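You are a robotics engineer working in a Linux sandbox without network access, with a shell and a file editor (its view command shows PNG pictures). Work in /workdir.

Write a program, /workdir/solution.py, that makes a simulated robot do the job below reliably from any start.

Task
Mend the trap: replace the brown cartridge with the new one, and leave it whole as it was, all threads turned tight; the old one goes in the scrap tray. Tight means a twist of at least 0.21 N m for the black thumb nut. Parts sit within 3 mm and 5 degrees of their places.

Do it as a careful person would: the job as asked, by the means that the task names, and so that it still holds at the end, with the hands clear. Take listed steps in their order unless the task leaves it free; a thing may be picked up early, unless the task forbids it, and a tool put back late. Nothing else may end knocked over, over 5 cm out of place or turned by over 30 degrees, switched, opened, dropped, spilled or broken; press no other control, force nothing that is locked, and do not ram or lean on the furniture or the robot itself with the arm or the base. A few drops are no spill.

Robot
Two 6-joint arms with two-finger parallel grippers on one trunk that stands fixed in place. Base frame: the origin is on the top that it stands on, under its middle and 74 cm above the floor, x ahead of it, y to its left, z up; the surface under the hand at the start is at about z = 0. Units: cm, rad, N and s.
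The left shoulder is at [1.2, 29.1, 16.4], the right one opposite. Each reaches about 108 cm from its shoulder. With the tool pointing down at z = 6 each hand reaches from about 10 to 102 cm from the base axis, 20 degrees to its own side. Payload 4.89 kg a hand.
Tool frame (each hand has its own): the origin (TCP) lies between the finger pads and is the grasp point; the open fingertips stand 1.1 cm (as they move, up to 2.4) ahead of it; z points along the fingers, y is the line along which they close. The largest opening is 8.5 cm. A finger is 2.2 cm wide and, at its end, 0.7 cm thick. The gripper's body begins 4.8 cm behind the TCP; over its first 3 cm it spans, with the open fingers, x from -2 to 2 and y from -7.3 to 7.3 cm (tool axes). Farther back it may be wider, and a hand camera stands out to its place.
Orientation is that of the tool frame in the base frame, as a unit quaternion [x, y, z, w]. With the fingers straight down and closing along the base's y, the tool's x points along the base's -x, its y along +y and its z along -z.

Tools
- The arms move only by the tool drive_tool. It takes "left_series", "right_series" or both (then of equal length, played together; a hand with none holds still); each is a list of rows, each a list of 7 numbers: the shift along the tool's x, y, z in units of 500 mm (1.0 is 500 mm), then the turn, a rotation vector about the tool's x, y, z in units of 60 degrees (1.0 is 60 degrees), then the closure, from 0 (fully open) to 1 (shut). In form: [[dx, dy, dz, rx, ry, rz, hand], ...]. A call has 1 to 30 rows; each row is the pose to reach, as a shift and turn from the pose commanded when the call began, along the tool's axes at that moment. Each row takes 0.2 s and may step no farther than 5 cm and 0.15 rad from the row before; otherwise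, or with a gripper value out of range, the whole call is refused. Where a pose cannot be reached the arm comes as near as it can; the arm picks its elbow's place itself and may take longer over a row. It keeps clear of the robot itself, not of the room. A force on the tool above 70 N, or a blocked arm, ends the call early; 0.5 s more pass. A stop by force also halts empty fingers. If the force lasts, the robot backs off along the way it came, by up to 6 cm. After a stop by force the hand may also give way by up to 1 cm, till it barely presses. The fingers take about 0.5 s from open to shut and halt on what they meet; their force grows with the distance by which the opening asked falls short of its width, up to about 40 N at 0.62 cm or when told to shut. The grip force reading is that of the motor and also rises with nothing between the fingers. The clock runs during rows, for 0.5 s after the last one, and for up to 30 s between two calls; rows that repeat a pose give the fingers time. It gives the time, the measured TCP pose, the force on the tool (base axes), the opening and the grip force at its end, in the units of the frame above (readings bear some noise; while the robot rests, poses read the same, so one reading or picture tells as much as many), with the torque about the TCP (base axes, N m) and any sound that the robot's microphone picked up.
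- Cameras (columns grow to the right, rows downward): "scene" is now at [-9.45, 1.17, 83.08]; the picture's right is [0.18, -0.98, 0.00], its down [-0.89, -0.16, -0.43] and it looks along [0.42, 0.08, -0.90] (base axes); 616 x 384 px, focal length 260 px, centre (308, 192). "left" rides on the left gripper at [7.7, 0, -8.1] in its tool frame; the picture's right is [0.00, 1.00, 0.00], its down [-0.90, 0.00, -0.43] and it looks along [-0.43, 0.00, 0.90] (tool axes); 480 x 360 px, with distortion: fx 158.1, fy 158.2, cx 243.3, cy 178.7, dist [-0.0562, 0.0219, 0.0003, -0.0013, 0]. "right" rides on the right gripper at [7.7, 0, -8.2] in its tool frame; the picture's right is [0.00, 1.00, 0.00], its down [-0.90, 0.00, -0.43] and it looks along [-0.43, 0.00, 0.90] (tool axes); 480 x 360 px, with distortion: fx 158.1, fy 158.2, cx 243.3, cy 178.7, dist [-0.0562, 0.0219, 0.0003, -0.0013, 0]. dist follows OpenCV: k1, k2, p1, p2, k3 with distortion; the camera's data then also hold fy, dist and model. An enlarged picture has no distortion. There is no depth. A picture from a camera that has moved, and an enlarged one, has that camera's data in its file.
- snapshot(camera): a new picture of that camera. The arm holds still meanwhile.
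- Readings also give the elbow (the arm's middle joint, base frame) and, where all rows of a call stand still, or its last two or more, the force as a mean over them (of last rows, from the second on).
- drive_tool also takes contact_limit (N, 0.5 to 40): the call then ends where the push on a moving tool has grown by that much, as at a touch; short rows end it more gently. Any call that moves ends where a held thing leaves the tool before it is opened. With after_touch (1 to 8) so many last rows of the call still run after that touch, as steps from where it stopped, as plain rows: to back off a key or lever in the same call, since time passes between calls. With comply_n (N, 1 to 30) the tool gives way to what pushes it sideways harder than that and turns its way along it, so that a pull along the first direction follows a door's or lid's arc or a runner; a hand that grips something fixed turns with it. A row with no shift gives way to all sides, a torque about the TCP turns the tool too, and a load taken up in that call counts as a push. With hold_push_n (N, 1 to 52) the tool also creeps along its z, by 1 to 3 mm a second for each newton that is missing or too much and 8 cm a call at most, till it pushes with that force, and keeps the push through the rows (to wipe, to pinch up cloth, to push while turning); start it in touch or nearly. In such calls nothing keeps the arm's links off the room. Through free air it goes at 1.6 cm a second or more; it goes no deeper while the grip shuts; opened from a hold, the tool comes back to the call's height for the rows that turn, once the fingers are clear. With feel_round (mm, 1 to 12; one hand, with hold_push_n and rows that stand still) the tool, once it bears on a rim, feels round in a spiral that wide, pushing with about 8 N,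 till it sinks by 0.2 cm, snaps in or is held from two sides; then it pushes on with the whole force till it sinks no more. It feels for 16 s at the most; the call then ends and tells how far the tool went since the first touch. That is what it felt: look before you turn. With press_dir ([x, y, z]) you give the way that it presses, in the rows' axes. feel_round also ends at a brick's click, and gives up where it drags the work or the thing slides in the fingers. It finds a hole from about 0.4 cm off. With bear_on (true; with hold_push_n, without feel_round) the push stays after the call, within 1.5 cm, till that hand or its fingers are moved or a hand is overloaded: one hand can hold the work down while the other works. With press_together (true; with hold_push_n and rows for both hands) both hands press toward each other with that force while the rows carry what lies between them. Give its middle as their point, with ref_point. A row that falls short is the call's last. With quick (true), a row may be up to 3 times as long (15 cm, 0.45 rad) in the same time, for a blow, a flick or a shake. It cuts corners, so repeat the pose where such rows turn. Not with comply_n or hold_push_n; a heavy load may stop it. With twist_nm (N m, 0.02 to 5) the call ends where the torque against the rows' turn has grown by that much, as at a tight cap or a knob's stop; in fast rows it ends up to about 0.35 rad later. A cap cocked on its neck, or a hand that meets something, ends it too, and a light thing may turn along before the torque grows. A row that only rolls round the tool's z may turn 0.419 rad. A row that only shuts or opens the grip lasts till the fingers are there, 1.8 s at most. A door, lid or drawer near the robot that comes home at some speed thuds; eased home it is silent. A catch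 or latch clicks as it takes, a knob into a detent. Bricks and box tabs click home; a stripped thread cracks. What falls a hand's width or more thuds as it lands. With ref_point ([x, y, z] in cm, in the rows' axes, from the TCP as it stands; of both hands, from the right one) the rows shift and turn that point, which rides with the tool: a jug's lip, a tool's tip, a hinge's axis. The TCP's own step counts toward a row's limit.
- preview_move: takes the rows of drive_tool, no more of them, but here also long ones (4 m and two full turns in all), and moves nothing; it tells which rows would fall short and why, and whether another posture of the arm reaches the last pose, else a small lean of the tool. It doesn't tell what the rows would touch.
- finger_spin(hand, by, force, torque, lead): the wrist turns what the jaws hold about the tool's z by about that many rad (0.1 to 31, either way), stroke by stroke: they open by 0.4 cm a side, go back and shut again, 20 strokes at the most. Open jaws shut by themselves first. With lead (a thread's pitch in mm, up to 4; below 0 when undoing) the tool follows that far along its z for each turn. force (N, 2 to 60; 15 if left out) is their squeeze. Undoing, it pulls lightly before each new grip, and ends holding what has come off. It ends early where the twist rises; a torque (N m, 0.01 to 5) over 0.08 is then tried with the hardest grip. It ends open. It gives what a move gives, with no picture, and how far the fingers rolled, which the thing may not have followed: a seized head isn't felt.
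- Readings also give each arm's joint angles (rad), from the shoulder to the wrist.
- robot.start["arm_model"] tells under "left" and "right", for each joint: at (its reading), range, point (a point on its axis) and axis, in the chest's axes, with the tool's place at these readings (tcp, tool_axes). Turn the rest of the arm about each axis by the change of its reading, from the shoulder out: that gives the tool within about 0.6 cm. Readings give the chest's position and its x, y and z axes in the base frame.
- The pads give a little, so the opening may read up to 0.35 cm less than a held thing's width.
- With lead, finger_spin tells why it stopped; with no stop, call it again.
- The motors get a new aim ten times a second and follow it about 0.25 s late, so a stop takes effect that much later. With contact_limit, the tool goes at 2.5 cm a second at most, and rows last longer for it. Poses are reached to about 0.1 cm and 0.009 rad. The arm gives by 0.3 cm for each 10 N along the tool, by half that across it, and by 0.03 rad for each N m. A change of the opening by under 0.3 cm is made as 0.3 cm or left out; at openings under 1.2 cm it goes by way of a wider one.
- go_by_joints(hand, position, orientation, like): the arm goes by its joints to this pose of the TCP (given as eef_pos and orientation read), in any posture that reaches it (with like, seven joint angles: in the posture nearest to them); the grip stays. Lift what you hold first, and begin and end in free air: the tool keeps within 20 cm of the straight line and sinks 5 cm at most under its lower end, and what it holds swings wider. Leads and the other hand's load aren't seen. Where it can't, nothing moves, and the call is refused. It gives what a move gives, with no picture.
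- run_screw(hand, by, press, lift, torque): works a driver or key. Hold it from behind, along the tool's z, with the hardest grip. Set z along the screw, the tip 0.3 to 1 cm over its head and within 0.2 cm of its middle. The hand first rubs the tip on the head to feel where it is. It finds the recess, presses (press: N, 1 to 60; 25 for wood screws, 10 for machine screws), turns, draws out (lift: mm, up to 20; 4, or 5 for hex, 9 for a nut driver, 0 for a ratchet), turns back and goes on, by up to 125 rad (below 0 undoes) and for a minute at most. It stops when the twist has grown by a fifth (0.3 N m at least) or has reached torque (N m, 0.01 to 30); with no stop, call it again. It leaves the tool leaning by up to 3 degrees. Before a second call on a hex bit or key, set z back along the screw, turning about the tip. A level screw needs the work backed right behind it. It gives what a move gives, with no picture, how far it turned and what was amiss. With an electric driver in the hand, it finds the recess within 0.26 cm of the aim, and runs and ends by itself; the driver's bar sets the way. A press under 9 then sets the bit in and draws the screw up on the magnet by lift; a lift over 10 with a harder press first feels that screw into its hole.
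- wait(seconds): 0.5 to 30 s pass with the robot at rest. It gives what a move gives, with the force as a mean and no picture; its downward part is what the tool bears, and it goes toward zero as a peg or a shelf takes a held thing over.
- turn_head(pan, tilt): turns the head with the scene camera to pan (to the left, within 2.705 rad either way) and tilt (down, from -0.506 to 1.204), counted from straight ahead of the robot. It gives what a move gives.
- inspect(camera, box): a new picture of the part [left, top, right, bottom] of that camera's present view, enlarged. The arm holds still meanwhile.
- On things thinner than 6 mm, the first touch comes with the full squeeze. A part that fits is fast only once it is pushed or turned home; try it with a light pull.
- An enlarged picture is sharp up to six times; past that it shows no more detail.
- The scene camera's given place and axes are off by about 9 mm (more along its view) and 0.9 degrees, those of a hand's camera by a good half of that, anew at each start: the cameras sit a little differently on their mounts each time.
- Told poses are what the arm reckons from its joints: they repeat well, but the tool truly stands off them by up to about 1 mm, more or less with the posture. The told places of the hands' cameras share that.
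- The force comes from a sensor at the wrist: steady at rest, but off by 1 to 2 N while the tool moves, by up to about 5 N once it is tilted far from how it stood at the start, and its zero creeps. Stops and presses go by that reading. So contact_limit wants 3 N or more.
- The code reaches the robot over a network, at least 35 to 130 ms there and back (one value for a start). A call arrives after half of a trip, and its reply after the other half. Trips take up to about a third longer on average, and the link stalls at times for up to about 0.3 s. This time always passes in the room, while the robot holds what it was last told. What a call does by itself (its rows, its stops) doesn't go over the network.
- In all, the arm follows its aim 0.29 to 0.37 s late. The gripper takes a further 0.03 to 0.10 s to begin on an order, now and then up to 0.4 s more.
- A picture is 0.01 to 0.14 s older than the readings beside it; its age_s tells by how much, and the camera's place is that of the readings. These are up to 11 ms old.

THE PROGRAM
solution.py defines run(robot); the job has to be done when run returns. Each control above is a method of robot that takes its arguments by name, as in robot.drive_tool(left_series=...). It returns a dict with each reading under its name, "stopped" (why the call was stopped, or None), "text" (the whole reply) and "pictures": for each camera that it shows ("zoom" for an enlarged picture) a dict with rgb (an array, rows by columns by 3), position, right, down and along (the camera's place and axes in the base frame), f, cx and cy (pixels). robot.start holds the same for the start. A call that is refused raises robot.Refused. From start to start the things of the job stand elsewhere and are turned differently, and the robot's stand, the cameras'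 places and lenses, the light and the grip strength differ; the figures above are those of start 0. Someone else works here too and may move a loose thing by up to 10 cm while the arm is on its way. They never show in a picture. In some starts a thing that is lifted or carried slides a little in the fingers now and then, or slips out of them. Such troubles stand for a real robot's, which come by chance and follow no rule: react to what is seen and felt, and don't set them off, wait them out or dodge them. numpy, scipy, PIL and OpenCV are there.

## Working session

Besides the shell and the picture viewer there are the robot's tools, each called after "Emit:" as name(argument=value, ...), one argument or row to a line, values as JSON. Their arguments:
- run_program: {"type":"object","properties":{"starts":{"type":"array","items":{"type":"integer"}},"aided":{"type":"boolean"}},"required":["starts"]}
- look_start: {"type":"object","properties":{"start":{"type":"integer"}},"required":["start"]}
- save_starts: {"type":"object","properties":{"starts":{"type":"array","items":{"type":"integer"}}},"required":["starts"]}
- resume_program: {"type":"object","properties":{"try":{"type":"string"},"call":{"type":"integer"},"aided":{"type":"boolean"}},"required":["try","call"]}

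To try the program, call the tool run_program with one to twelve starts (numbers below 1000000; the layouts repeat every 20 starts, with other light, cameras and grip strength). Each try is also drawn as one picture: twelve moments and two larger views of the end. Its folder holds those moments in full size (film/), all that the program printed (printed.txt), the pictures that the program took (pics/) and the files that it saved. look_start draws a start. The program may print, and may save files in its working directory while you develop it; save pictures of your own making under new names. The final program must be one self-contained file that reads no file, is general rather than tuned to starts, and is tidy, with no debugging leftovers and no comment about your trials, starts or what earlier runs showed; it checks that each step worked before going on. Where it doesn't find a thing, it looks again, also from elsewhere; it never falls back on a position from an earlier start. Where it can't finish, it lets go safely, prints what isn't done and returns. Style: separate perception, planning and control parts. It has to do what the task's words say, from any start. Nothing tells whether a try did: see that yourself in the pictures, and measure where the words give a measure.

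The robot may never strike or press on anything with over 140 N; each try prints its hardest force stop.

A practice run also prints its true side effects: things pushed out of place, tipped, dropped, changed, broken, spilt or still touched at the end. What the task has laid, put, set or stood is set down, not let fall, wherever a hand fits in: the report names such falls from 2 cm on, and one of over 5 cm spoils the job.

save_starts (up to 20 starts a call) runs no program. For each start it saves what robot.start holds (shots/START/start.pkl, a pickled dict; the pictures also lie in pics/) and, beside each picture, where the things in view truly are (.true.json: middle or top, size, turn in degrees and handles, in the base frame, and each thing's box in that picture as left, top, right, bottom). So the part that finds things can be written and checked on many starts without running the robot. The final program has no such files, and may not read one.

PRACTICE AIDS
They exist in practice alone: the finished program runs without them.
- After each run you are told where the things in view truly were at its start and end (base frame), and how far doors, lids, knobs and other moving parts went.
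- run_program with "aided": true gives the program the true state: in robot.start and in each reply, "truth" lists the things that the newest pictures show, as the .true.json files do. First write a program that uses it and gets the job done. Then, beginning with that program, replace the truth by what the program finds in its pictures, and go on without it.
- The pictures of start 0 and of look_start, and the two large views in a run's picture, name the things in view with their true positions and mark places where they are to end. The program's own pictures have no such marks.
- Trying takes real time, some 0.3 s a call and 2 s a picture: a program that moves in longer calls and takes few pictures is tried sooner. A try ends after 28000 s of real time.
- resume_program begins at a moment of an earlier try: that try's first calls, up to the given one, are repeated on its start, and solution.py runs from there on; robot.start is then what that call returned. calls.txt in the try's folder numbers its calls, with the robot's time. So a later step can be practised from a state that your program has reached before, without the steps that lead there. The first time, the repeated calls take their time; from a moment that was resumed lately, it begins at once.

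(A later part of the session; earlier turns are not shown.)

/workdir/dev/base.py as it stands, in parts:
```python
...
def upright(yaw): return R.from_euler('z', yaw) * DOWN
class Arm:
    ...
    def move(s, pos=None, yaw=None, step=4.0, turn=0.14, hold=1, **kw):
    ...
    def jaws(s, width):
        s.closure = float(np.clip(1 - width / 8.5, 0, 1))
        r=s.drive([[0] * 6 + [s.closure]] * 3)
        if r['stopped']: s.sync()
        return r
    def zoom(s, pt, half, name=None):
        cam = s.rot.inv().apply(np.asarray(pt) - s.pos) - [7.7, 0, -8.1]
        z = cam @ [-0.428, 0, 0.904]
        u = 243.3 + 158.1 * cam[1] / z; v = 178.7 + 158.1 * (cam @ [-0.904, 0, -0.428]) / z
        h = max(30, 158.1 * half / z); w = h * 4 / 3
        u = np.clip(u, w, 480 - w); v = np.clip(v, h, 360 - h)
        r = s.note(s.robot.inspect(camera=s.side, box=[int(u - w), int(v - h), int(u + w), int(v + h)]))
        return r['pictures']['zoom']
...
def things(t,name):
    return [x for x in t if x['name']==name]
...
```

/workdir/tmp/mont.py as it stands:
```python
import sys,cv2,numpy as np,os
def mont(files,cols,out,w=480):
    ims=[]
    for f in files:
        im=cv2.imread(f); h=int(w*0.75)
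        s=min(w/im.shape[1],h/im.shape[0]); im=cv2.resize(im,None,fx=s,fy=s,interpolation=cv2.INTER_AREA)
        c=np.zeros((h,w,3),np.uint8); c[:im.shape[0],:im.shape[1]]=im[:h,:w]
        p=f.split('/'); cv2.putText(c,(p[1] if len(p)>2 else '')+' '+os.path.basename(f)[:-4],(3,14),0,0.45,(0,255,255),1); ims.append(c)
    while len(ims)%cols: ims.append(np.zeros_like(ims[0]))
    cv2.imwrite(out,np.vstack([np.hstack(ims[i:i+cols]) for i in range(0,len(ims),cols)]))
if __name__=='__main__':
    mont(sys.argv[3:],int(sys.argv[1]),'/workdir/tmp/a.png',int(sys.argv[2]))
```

View /workdir/tmp/a.png

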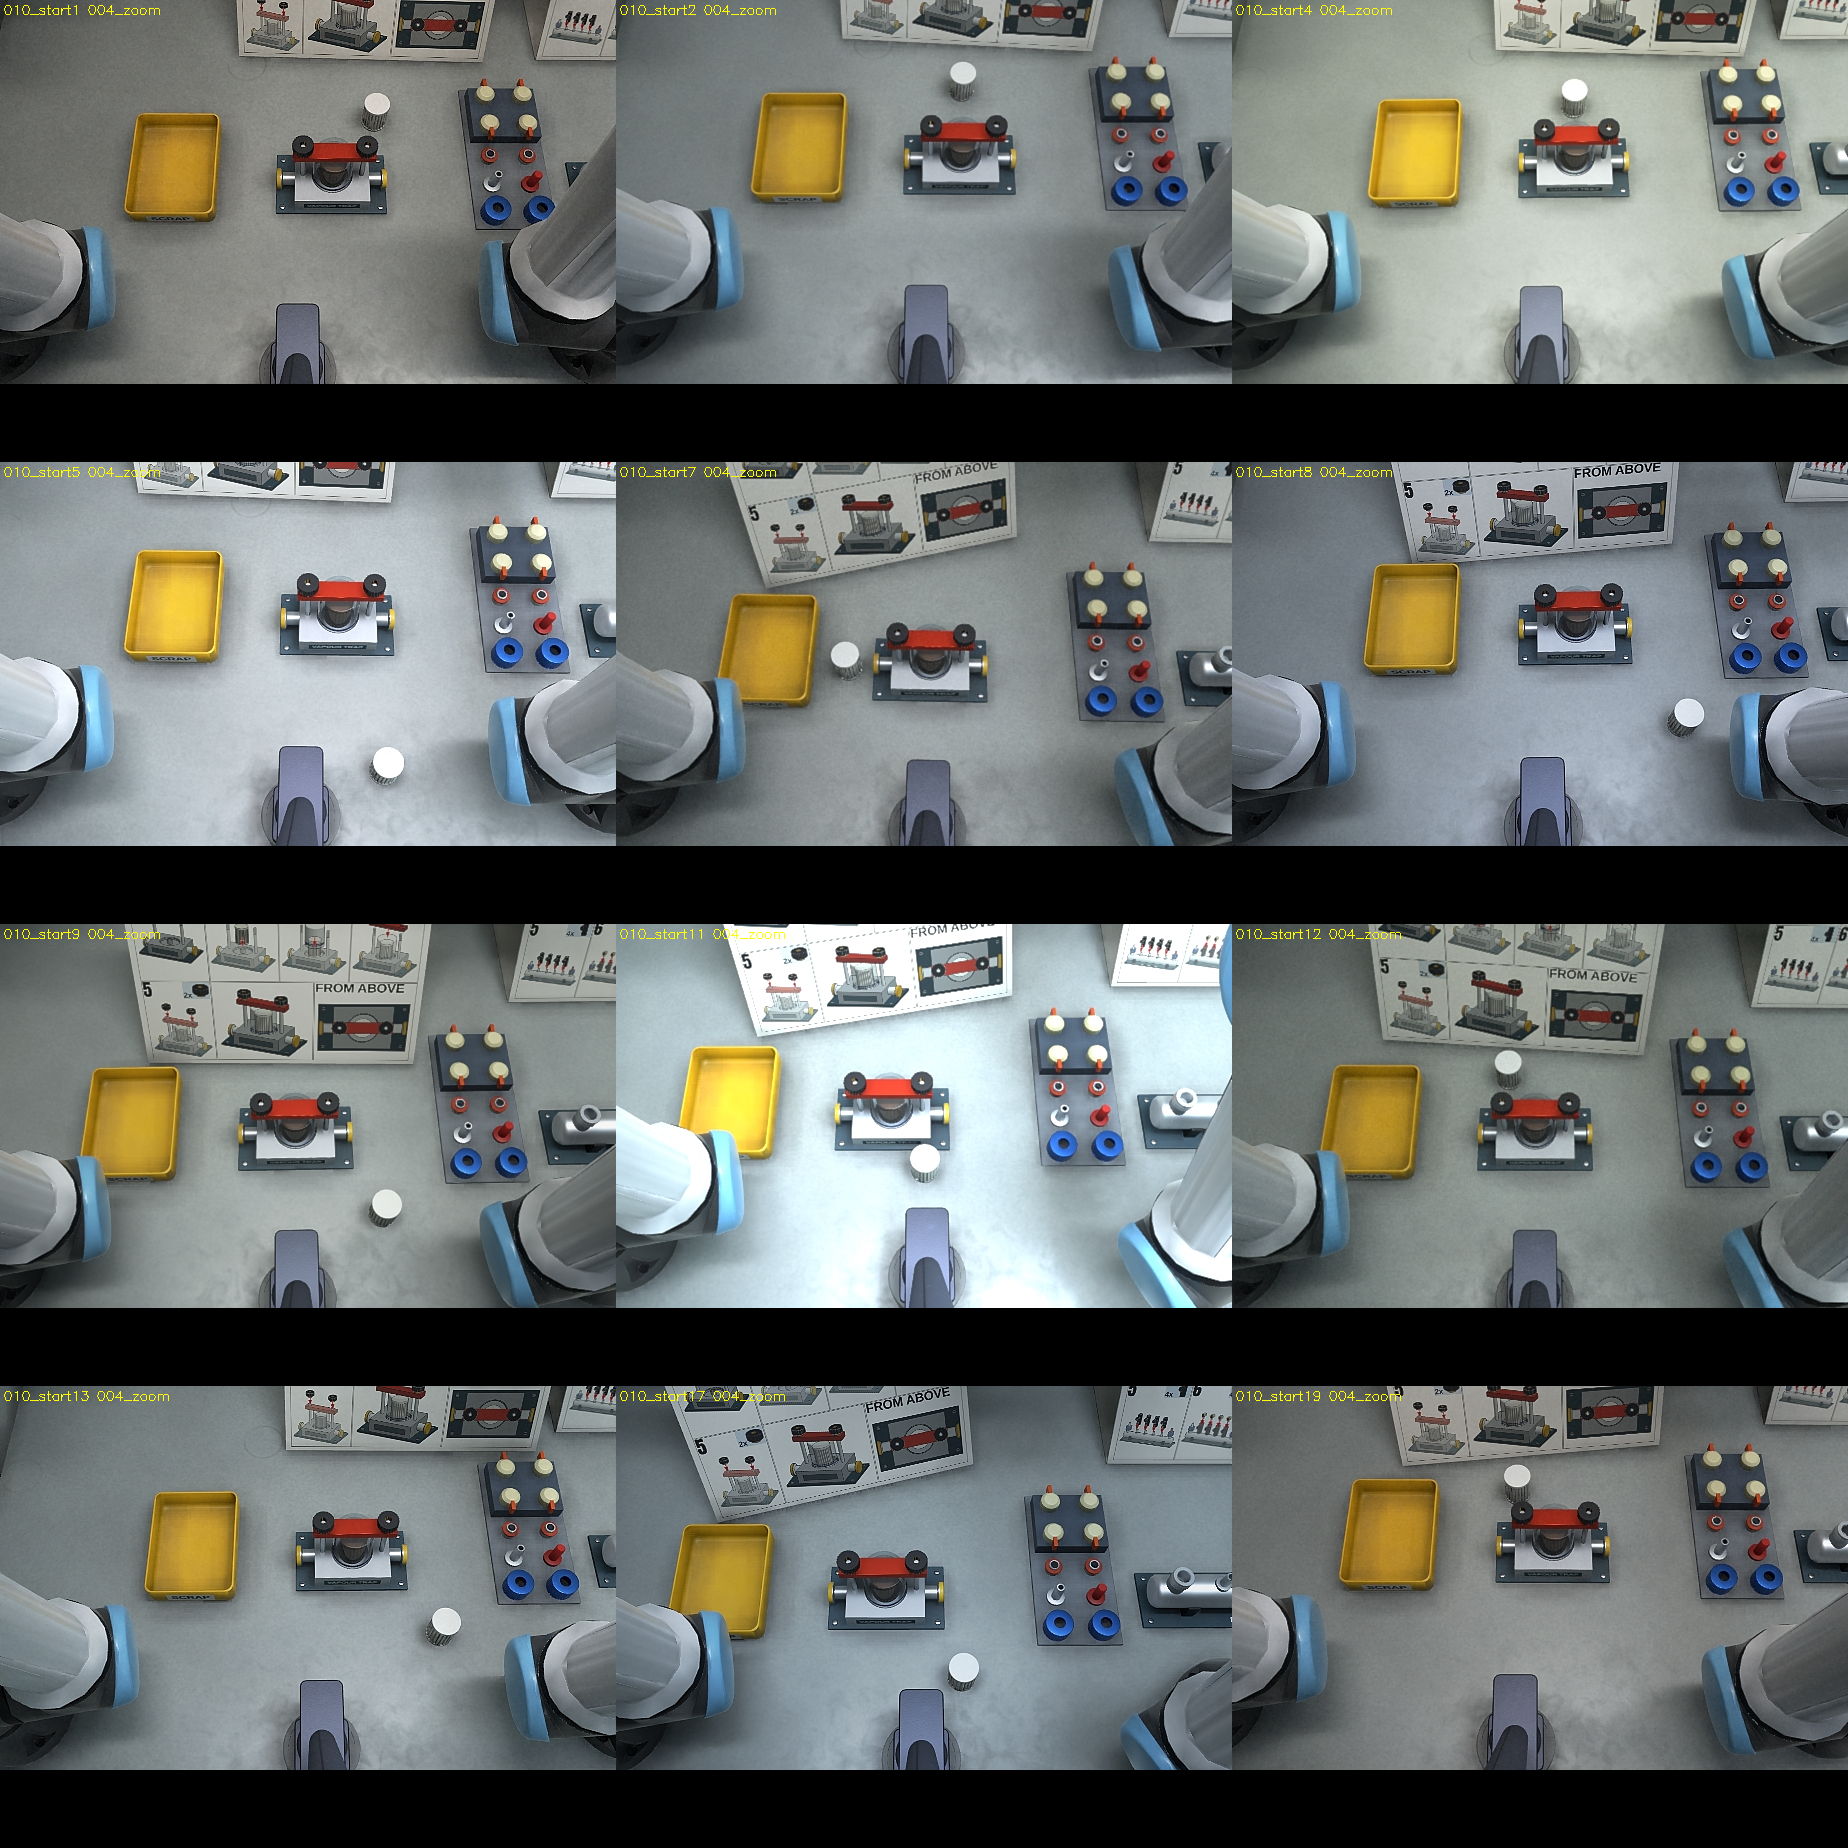

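```bash
cd /workdir; python3 tmp/mont.py 4 480 $(for s in 1 7 11 17; do ls runs/010_start$s/pics/*_zoom.png | sed -n 2,5p; done)
```

```text
(no output)
```

View /workdir/tmp/a.png

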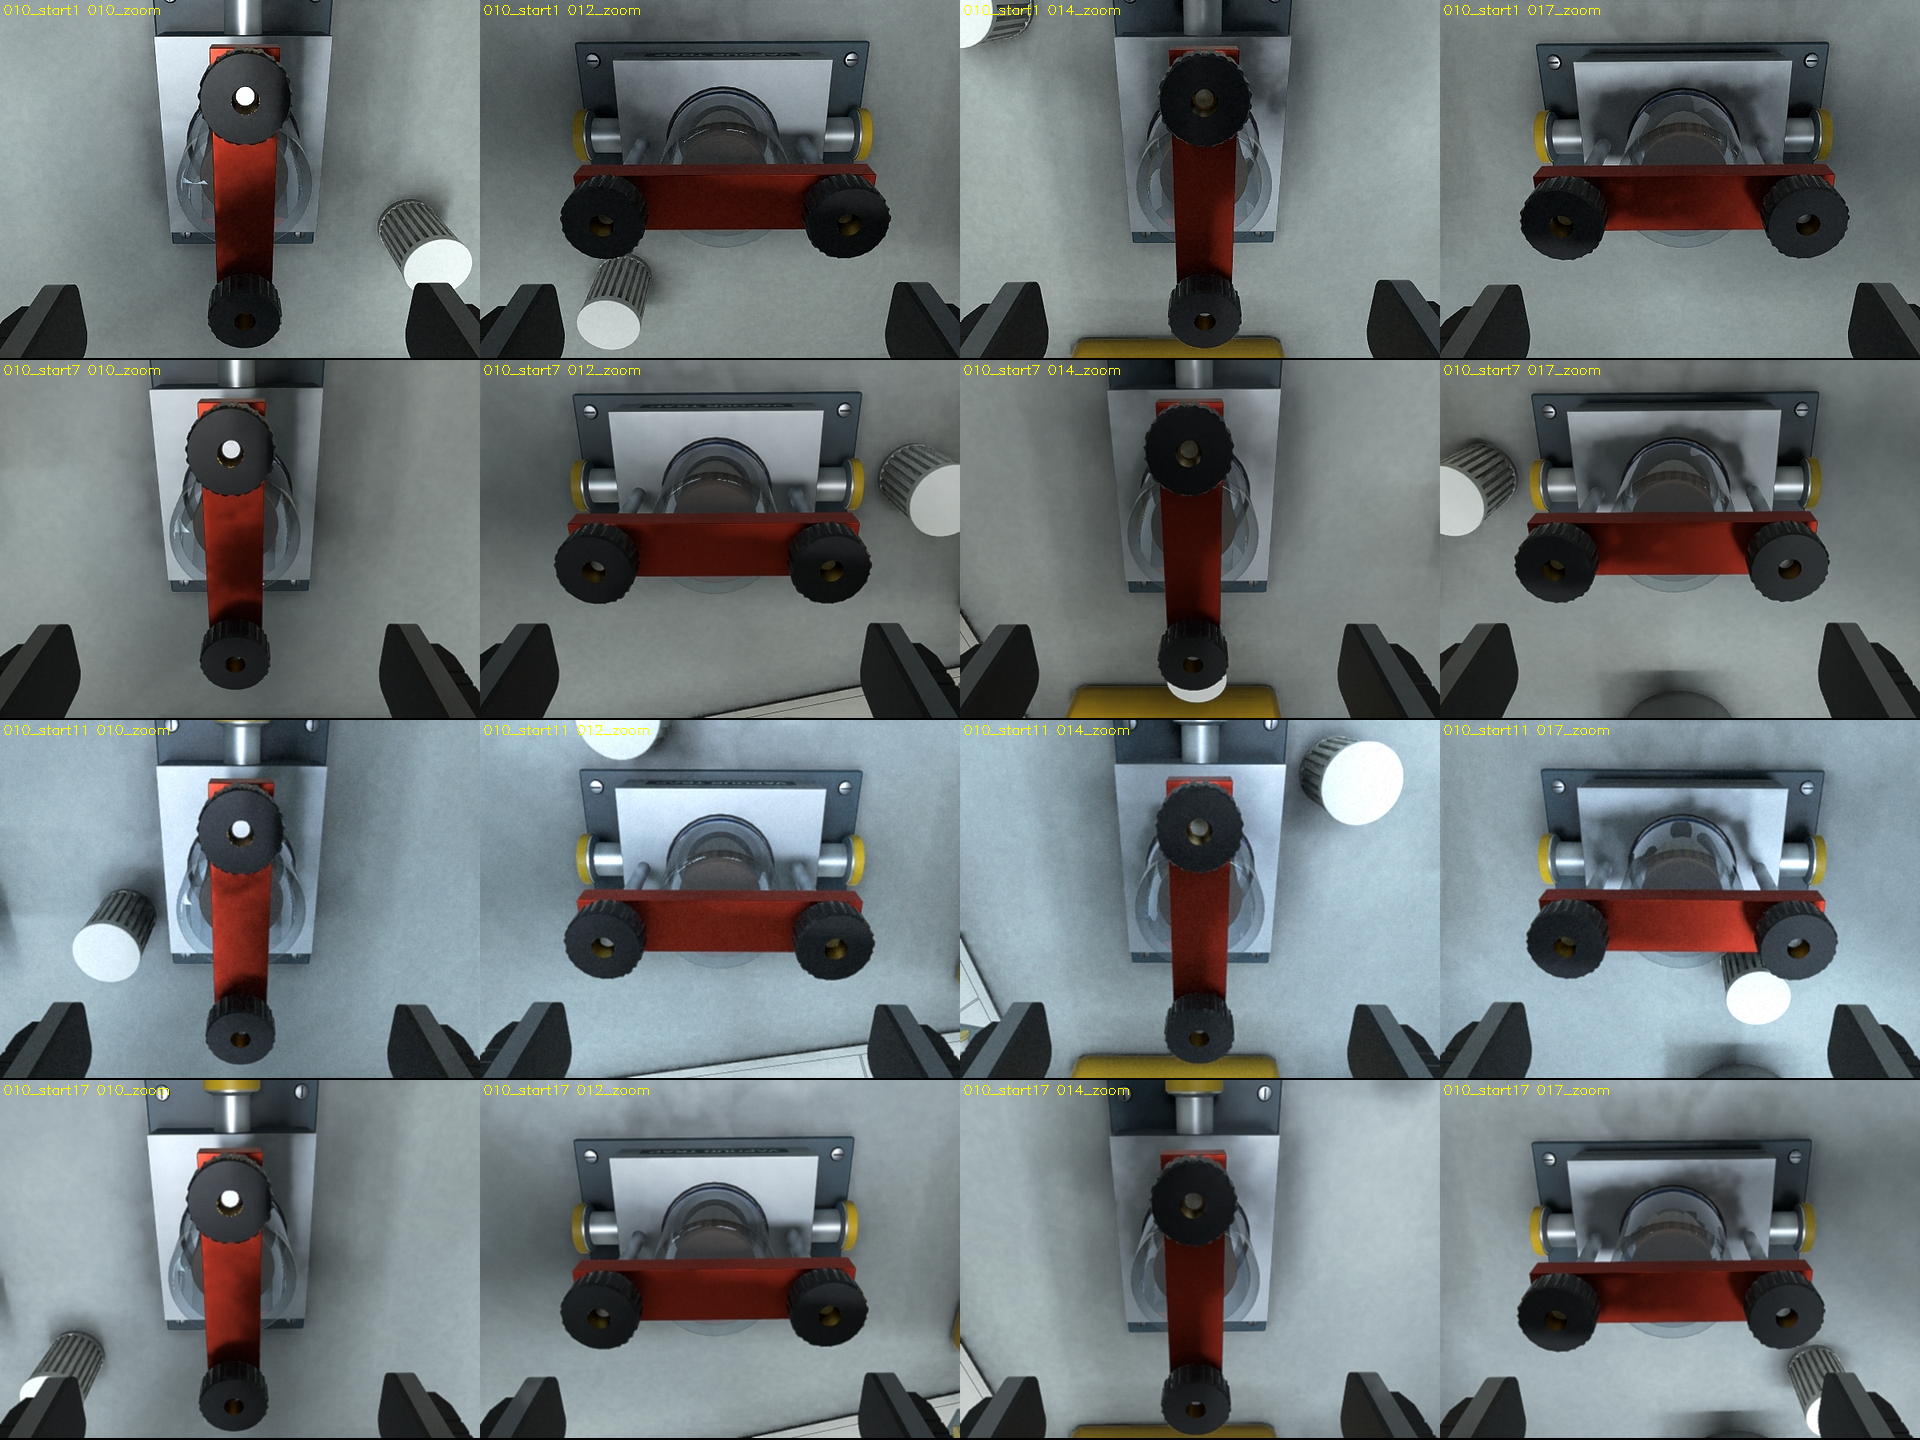

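```bash
cd /workdir; python3 tmp/mont.py 5 384 $(for s in 2 5 7 11 12 19; do ls runs/010_start$s/pics/*_zoom.png | sed -n 6,10p; done); cp tmp/a.png tmp/b.png;  python3 tmp/mont.py 6 320 $(ls runs/007_start0/pics/*_zoom.png runs/008_start0/pics/*_zoom.png runs/009_start0/pics/*_zoom.png)
```

```text
(no output)
```

View /workdir/tmp/b.png

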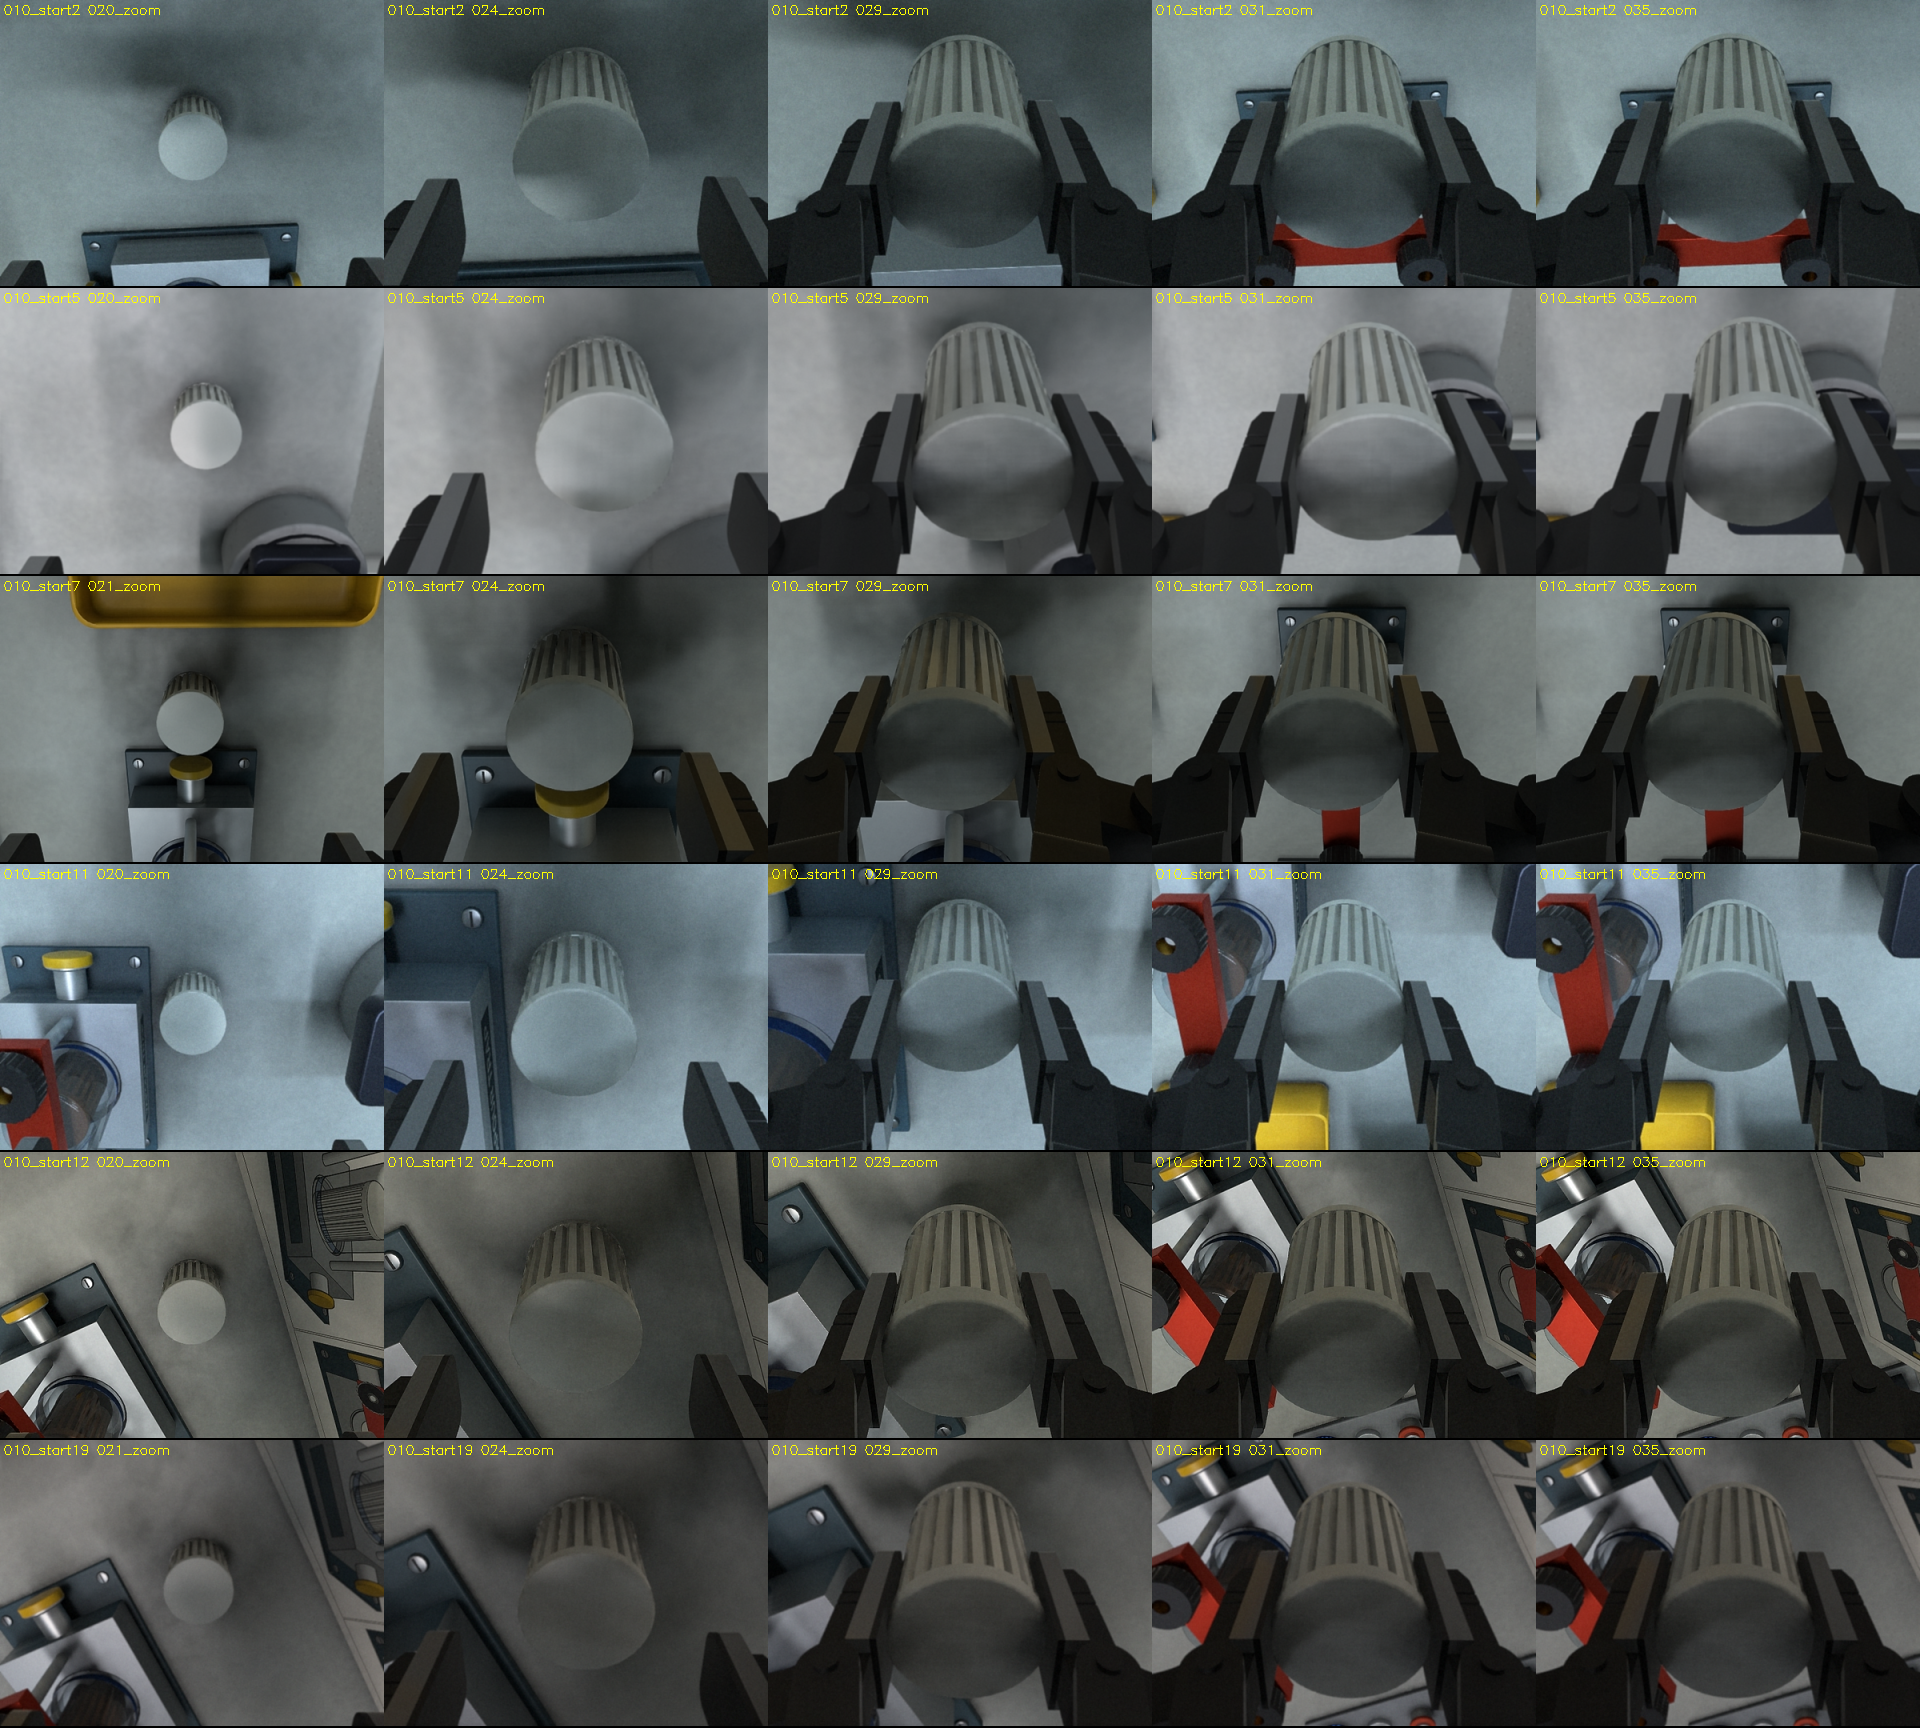

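View /workdir/tmp/a.png

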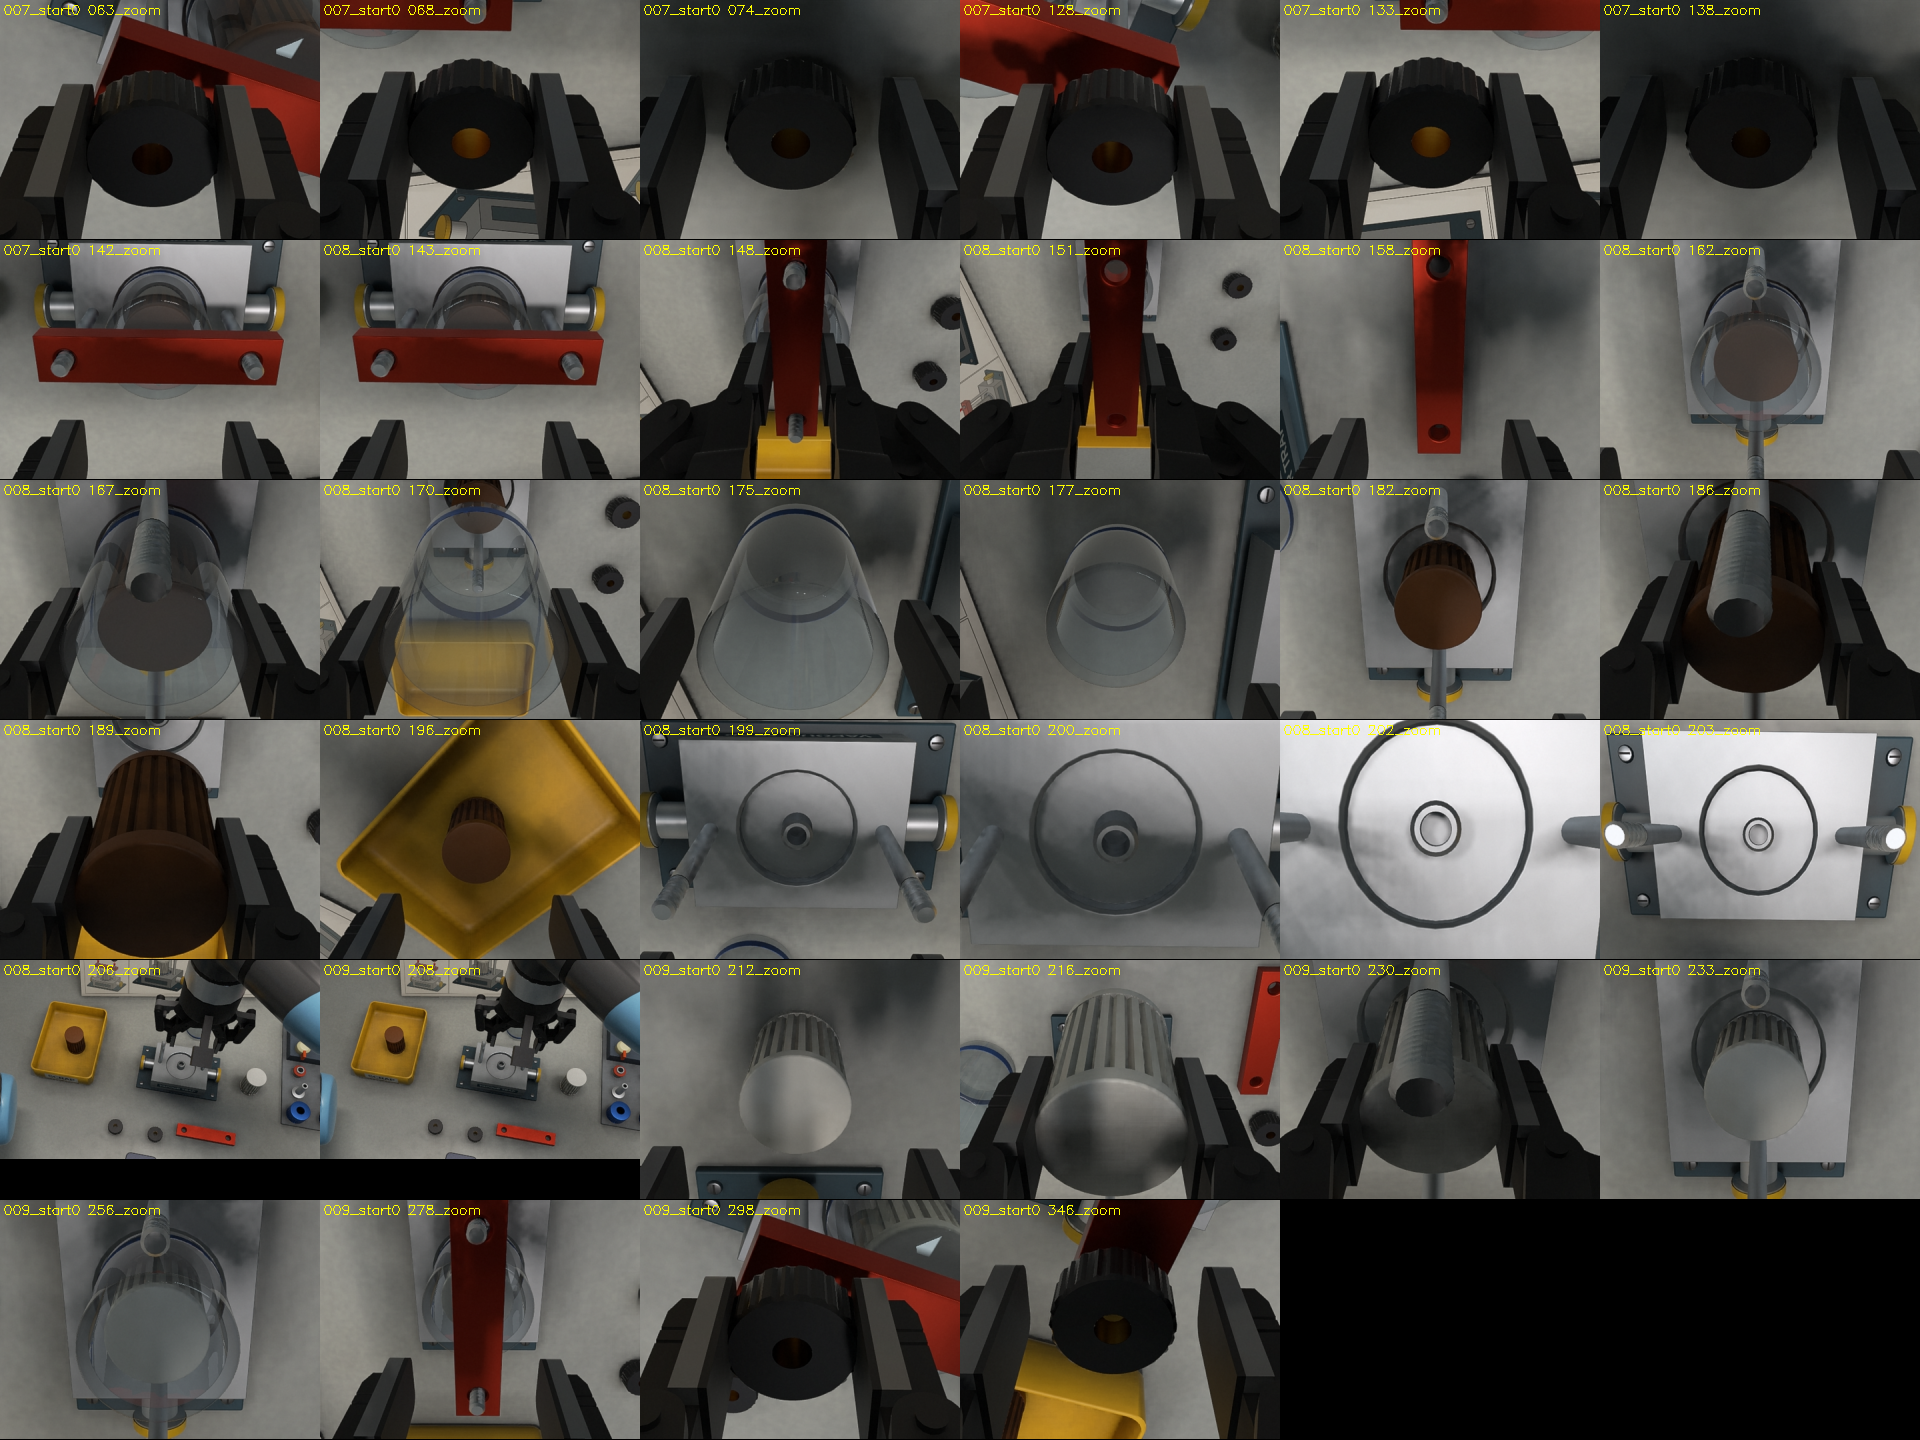

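```bash
cd /workdir; cat > dev/e9.py <<'EOF'
def run(robot):
    def Z(p,z): return np.array([p[0],p[1],z],float)
    log=open('log.txt','w')
    def L(tag):
        print(tag,a.last['time'],'yaw %.2f'%a.yaw,'rvz %.3f'%((a.rot*upright(a.yaw).inv()).as_rotvec()[2]),np.round(a.pos-a.cp,2),a.width,a.grip,a.force,a.torque,a.last['stopped'],[l for l in a.last['text'].split('\n') if not l.startswith(('left','right','chest','head','time'))],file=log,flush=True)
    def TR():
        a.zoom(a.pos-[0,0,2],9); print('TRUTH',[(x['name'][:9],x['centre'],x['yaw'],x['tilt']) for x in a.truth if ('nut' in x['name'] or 'bar' in x['name']) and 'centre' in x],file=log,flush=True)
    T=np.array(things(robot.start['truth'],'red clamp bar')[0]['centre']); T[2]=0
    l = Arm(robot,'left'); l.move([50,36,44],0)
    a=Arm(robot,'right')
    a.move([a.pos[0],a.pos[1],max(34,a.pos[2])],0); a.move(Z(T,34)); a.jaws(4.4)
    A=T+[0,-4.4,0]; B=T+[0,4.4,0]
    a.move(Z(A,18),0); a.move(Z(A,14.1),contact_limit=6); L('open'); TR()
    a.jaws(0); L('grip')
    for k in range(1,13):
        a.move(None,0.05*k,hold=3); L('loosen')
    for y in (0.8,1.0,1.4):
        a.move(None,y,hold=3); L('loosen')
    TR()
    for y in np.arange(1.2,-2.0,-0.1):
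        a.move(None,y,hold=3); L('tighten')
        if abs(a.torque[2])>0.9: break
    TR()
    a.jaws(4.4); L('open'); TR()
    a.move(Z(A,18)); a.move(Z(B,18),1.5); a.move(Z(B,14.1),contact_limit=6); L('open'); a.jaws(0); L('grip')
    for y in np.arange(1.45,-2.0,-0.05):
        a.move(None,y,hold=3); L('tightenB')
        if abs(a.torque[2])>0.5: break
    TR()
    a.jaws(4.4); L('open'); a.move(Z(B,18)); TR()
EOF
cat dev/base.py dev/e9.py > solution.py; grep -h -A0 TRUTH runs/010_start{2,5,8,9}/printed.txt | cut -c1-90 | awk '{printf "%s | ", $0} NR%2==0{print ""}'; grep -h "carry\|grip" runs/010_start2/printed.txt | cut -c1-120
```

```text
   TRUTH [('new cartr', [41.7, -5.6, 2.8], -87.0, 0)] |    TRUTH [('new cartr', [41.7, -5.6, 2.8], -87.0, 0)] | 
   TRUTH [('new cartr', [41.7, -5.6, 2.8], -87.0, 0)] | -- | 
   TRUTH [('new cartr', [41.7, -5.7, 5.7], -87.0, 0)] | -- | 
   TRUTH [('new cartr', [41.7, -5.7, 17.7], -87.0, 0)] | -- | 
   TRUTH [('new cartr', [41.7, -5.7, 17.5], -82.0, 0)] | -- | 
   TRUTH [('new cartr', [6.6, -11.2, 2.8], 131.0, 0)] |    TRUTH [('new cartr', [6.6, -11.2, 2.8], 131.0, 0)] | 
   TRUTH [('new cartr', [6.6, -11.2, 2.8], 131.0, 0)] | -- | 
   TRUTH [('new cartr', [6.6, -11.3, 5.7], 131.0, 0)] | -- | 
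   TRUTH [('new cartr', [6.6, -11.2, 17.7], 131.0, 0)] | -- | 
   TRUTH [('new cartr', [6.6, -11.2, 17.3], 124.0, 0)] | -- | 
   TRUTH [('new cartr', [14.3, -19.8, 2.8], 23.0, 0)] |    TRUTH [('new cartr', [14.3, -19.8, 2.8], 23.0, 0)] | 
   TRUTH [('new cartr', [14.3, -19.8, 2.8], 23.0, 0)] | -- | 
   TRUTH [('new cartr', [14.2, -19.8, 5.7], 23.0, 0)] | -- | 
   TRUTH [('new cartr', [14.3, -19.8, 17.7], 23.0, 0)] | -- | 
   TRUTH [('new cartr', [14.3, -19.7, 17.7], 23.0, 0)] | -- | 
   TRUTH [('new cartr', [11.8, -12.2, 2.8], -94.0, 0)] |    TRUTH [('new cartr', [11.8, -12.2, 2.8], -94.0, 0)] | 
   TRUTH [('new cartr', [11.8, -12.2, 2.8], -94.0, 0)] | -- | 
   TRUTH [('new cartr', [11.8, -12.3, 5.7], -94.0, 0)] | -- | 
   TRUTH [('new cartr', [11.8, -12.2, 17.7], -94.0, 0)] | -- | 
   TRUTH [('new cartr', [11.8, -12.2, 17.7], -99.0, 0)] | grip         t=28.0 pos=[41.72 -5.63  4.99] e=[ 0.02 -0.03 -0.01] yaw=3.10 rv=[ 0.004 -0.002  0.001] w=3.96 g=42.1 F=[0.
carry        t=29.1 pos=[41.67 -5.65  7.95] e=[-0.03 -0.05 -0.05] yaw=3.10 rv=[ 0.002 -0.002  0.001] w=3.96 g=42.9 F=[ 0
carry        t=30.7 pos=[41.69 -5.66 19.96] e=[-0.01 -0.06 -0.04] yaw=3.10 rv=[ 0.004 -0.002  0.001] w=3.96 g=42.8 F=[ 0
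carry        t=32.9 pos=[22.51  2.91 19.91] e=[ 0.01 -0.09 -0.09] yaw=3.10 rv=[ 0.002  0.002 -0.001] w=3.92 g=40.9 F=[ 1
carry        t=35.1 pos=[41.71 -5.68 20.01] e=[ 0.01 -0.08  0.01] yaw=3.10 rv=[ 0.002 -0.002  0.001] w=3.92 g=41.5 F=[ 0
carry        t=36.9 pos=[41.65 -5.61  6.97] e=[-0.05 -0.01 -0.03] yaw=3.10 rv=[ 0.004 -0.002  0.001] w=3.92 g=41.9 F=[ 0
```

Emit:
run_program(
  starts=[0,7],
  aided=true,
)

```text
start 0: the program ran to its end; ended at 122 s after 79 calls; force stops 0; side effects: none; picture: runs/011_start0/film.png
truly, at the start (base frame, cm): new cartridge middle [28.0, -20.1, 2.8], turned 31.0 degrees; clear trap hood middle [28.5, -5.0, 6.8], turned -90.0 degrees; red clamp bar middle [28.5, -5.0, 10.9], turned -90.0 degrees; black thumb nut middle [28.5, -0.6, 12.4], turned -90.0 degrees; black thumb nut middle [28.5, -9.4, 12.4], turned -90.0 degrees; brown cartridge middle [28.5, -5.0, 6.1], turned -90.0 degrees; scrap tray top [30.5, 19.0, 0.4], turned -90.0 degrees; cream stem knob middle [43.5, -30.0, 2.8], turned 90.0 degrees; cream stem knob middle [43.5, -36.0, 2.8], turned 90.0 degrees; cream stem knob middle [36.9, -30.0, 2.8], turned -90.0 degrees; cream stem knob middle [36.9, -36.0, 2.8], turned -90.0 degrees; leaflet middle [56.9, 0.9, 13.3], turned -80.0 degrees; fittings board middle [33.5, -33.0, 1.5], turned -90.0 degrees; centring ring middle [32.9, -30.0, 1.8], turned -90.0 degrees; centring ring middle [32.9, -36.0, 1.8], turned -90.0 degrees; hose nipple middle [28.3, -30.0, 2.6], turned -90.0 degrees
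truly, at the end (base frame, cm): new cartridge middle [28.0, -20.1, 2.8], turned 31.0 degrees; clear trap hood middle [28.5, -5.0, 6.8], turned -90.0 degrees; red clamp bar middle [28.5, -5.0, 10.9], turned -90.0 degrees; black thumb nut middle [28.5, -0.6, 12.4], turned -109.0 degrees; black thumb nut middle [28.5, -9.4, 12.4], turned -146.0 degrees; brown cartridge middle [28.5, -5.0, 6.1], turned -90.0 degrees; scrap tray top [30.5, 19.0, 0.4], turned -90.0 degrees; scrap tray middle [30.5, 19.0, 2.0], turned -90.0 degrees; leaflet middle [56.9, 0.9, 13.3], turned -80.0 degrees; hose nipple middle [28.3, -30.0, 2.6], turned -90.0 degrees; knurled union nut middle [23.5, -29.7, 1.9], turned -90.0 degrees; centring ring middle [32.9, -30.0, 1.8], turned -90.0 degrees; cream stem knob middle [36.9, -30.0, 2.8], turned -90.0 degrees; cream stem knob middle [43.5, -30.0, 2.8], turned 90.0 degrees; fittings board middle [33.5, -33.0, 1.5], turned -90.0 degrees; blanking plug middle [28.3, -36.0, 2.6], turned -90.0 degrees

start 7: the program ran to its end; ended at 148 s after 95 calls; force stops 0; side effects: none; picture: runs/011_start7/film.png
truly, at the start (base frame, cm): new cartridge middle [23.5, 12.3, 2.8], turned -87.0 degrees; clear trap hood middle [23.5, 0.0, 6.8], turned -90.0 degrees; red clamp bar middle [23.5, 0.0, 10.9], turned -90.0 degrees; black thumb nut middle [23.5, 4.4, 12.4], turned -90.0 degrees; black thumb nut middle [23.5, -4.4, 12.4], turned -90.0 degrees; brown cartridge middle [23.5, 0.0, 6.1], turned -90.0 degrees; scrap tray top [25.5, 24.0, 0.4], turned -90.0 degrees; cream stem knob middle [38.5, -25.0, 2.8], turned 90.0 degrees; leaflet middle [51.6, 8.7, 13.3], turned -75.0 degrees; cream stem knob middle [38.5, -31.0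, 2.8], turned 90.0 degrees; cream stem knob middle [31.9, -25.0, 2.8], turned -90.0 degrees; cream stem knob middle [31.9, -31.0, 2.8], turned -90.0 degrees; fittings board middle [28.5, -28.0, 1.5], turned -90.0 degrees
truly, at the end (base frame, cm): new cartridge middle [23.5, 12.3, 2.8], turned -87.0 degrees; clear trap hood middle [23.5, 0.0, 6.8], turned -90.0 degrees; red clamp bar middle [23.5, 0.0, 10.9], turned -90.0 degrees; black thumb nut middle [23.5, 4.4, 12.4], turned -124.0 degrees; black thumb nut middle [23.5, -4.4, 12.4], turned -146.0 degrees; brown cartridge middle [23.5, 0.0, 6.1], turned -90.0 degrees; scrap tray top [25.5, 24.0, 0.4], turned -90.0 degrees; scrap tray middle [25.5, 24.0, 2.0], turned -90.0 degrees; leaflet middle [51.6, 8.7, 13.3], turned -75.0 degrees; hose nipple middle [23.3, -25.0, 2.6], turned -90.0 degrees; knurled union nut middle [18.5, -24.7, 1.9], turned -90.0 degrees; centring ring middle [27.9, -25.0, 1.8], turned -90.0 degrees; cream stem knob middle [31.9, -25.0, 2.8], turned -90.0 degrees; cream stem knob middle [38.5, -25.0, 2.8], turned 90.0 degrees; fittings board middle [28.5, -28.0, 1.5], turned -90.0 degrees; blanking plug middle [23.3, -31.0, 2.6], turned -90.0 degrees
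```

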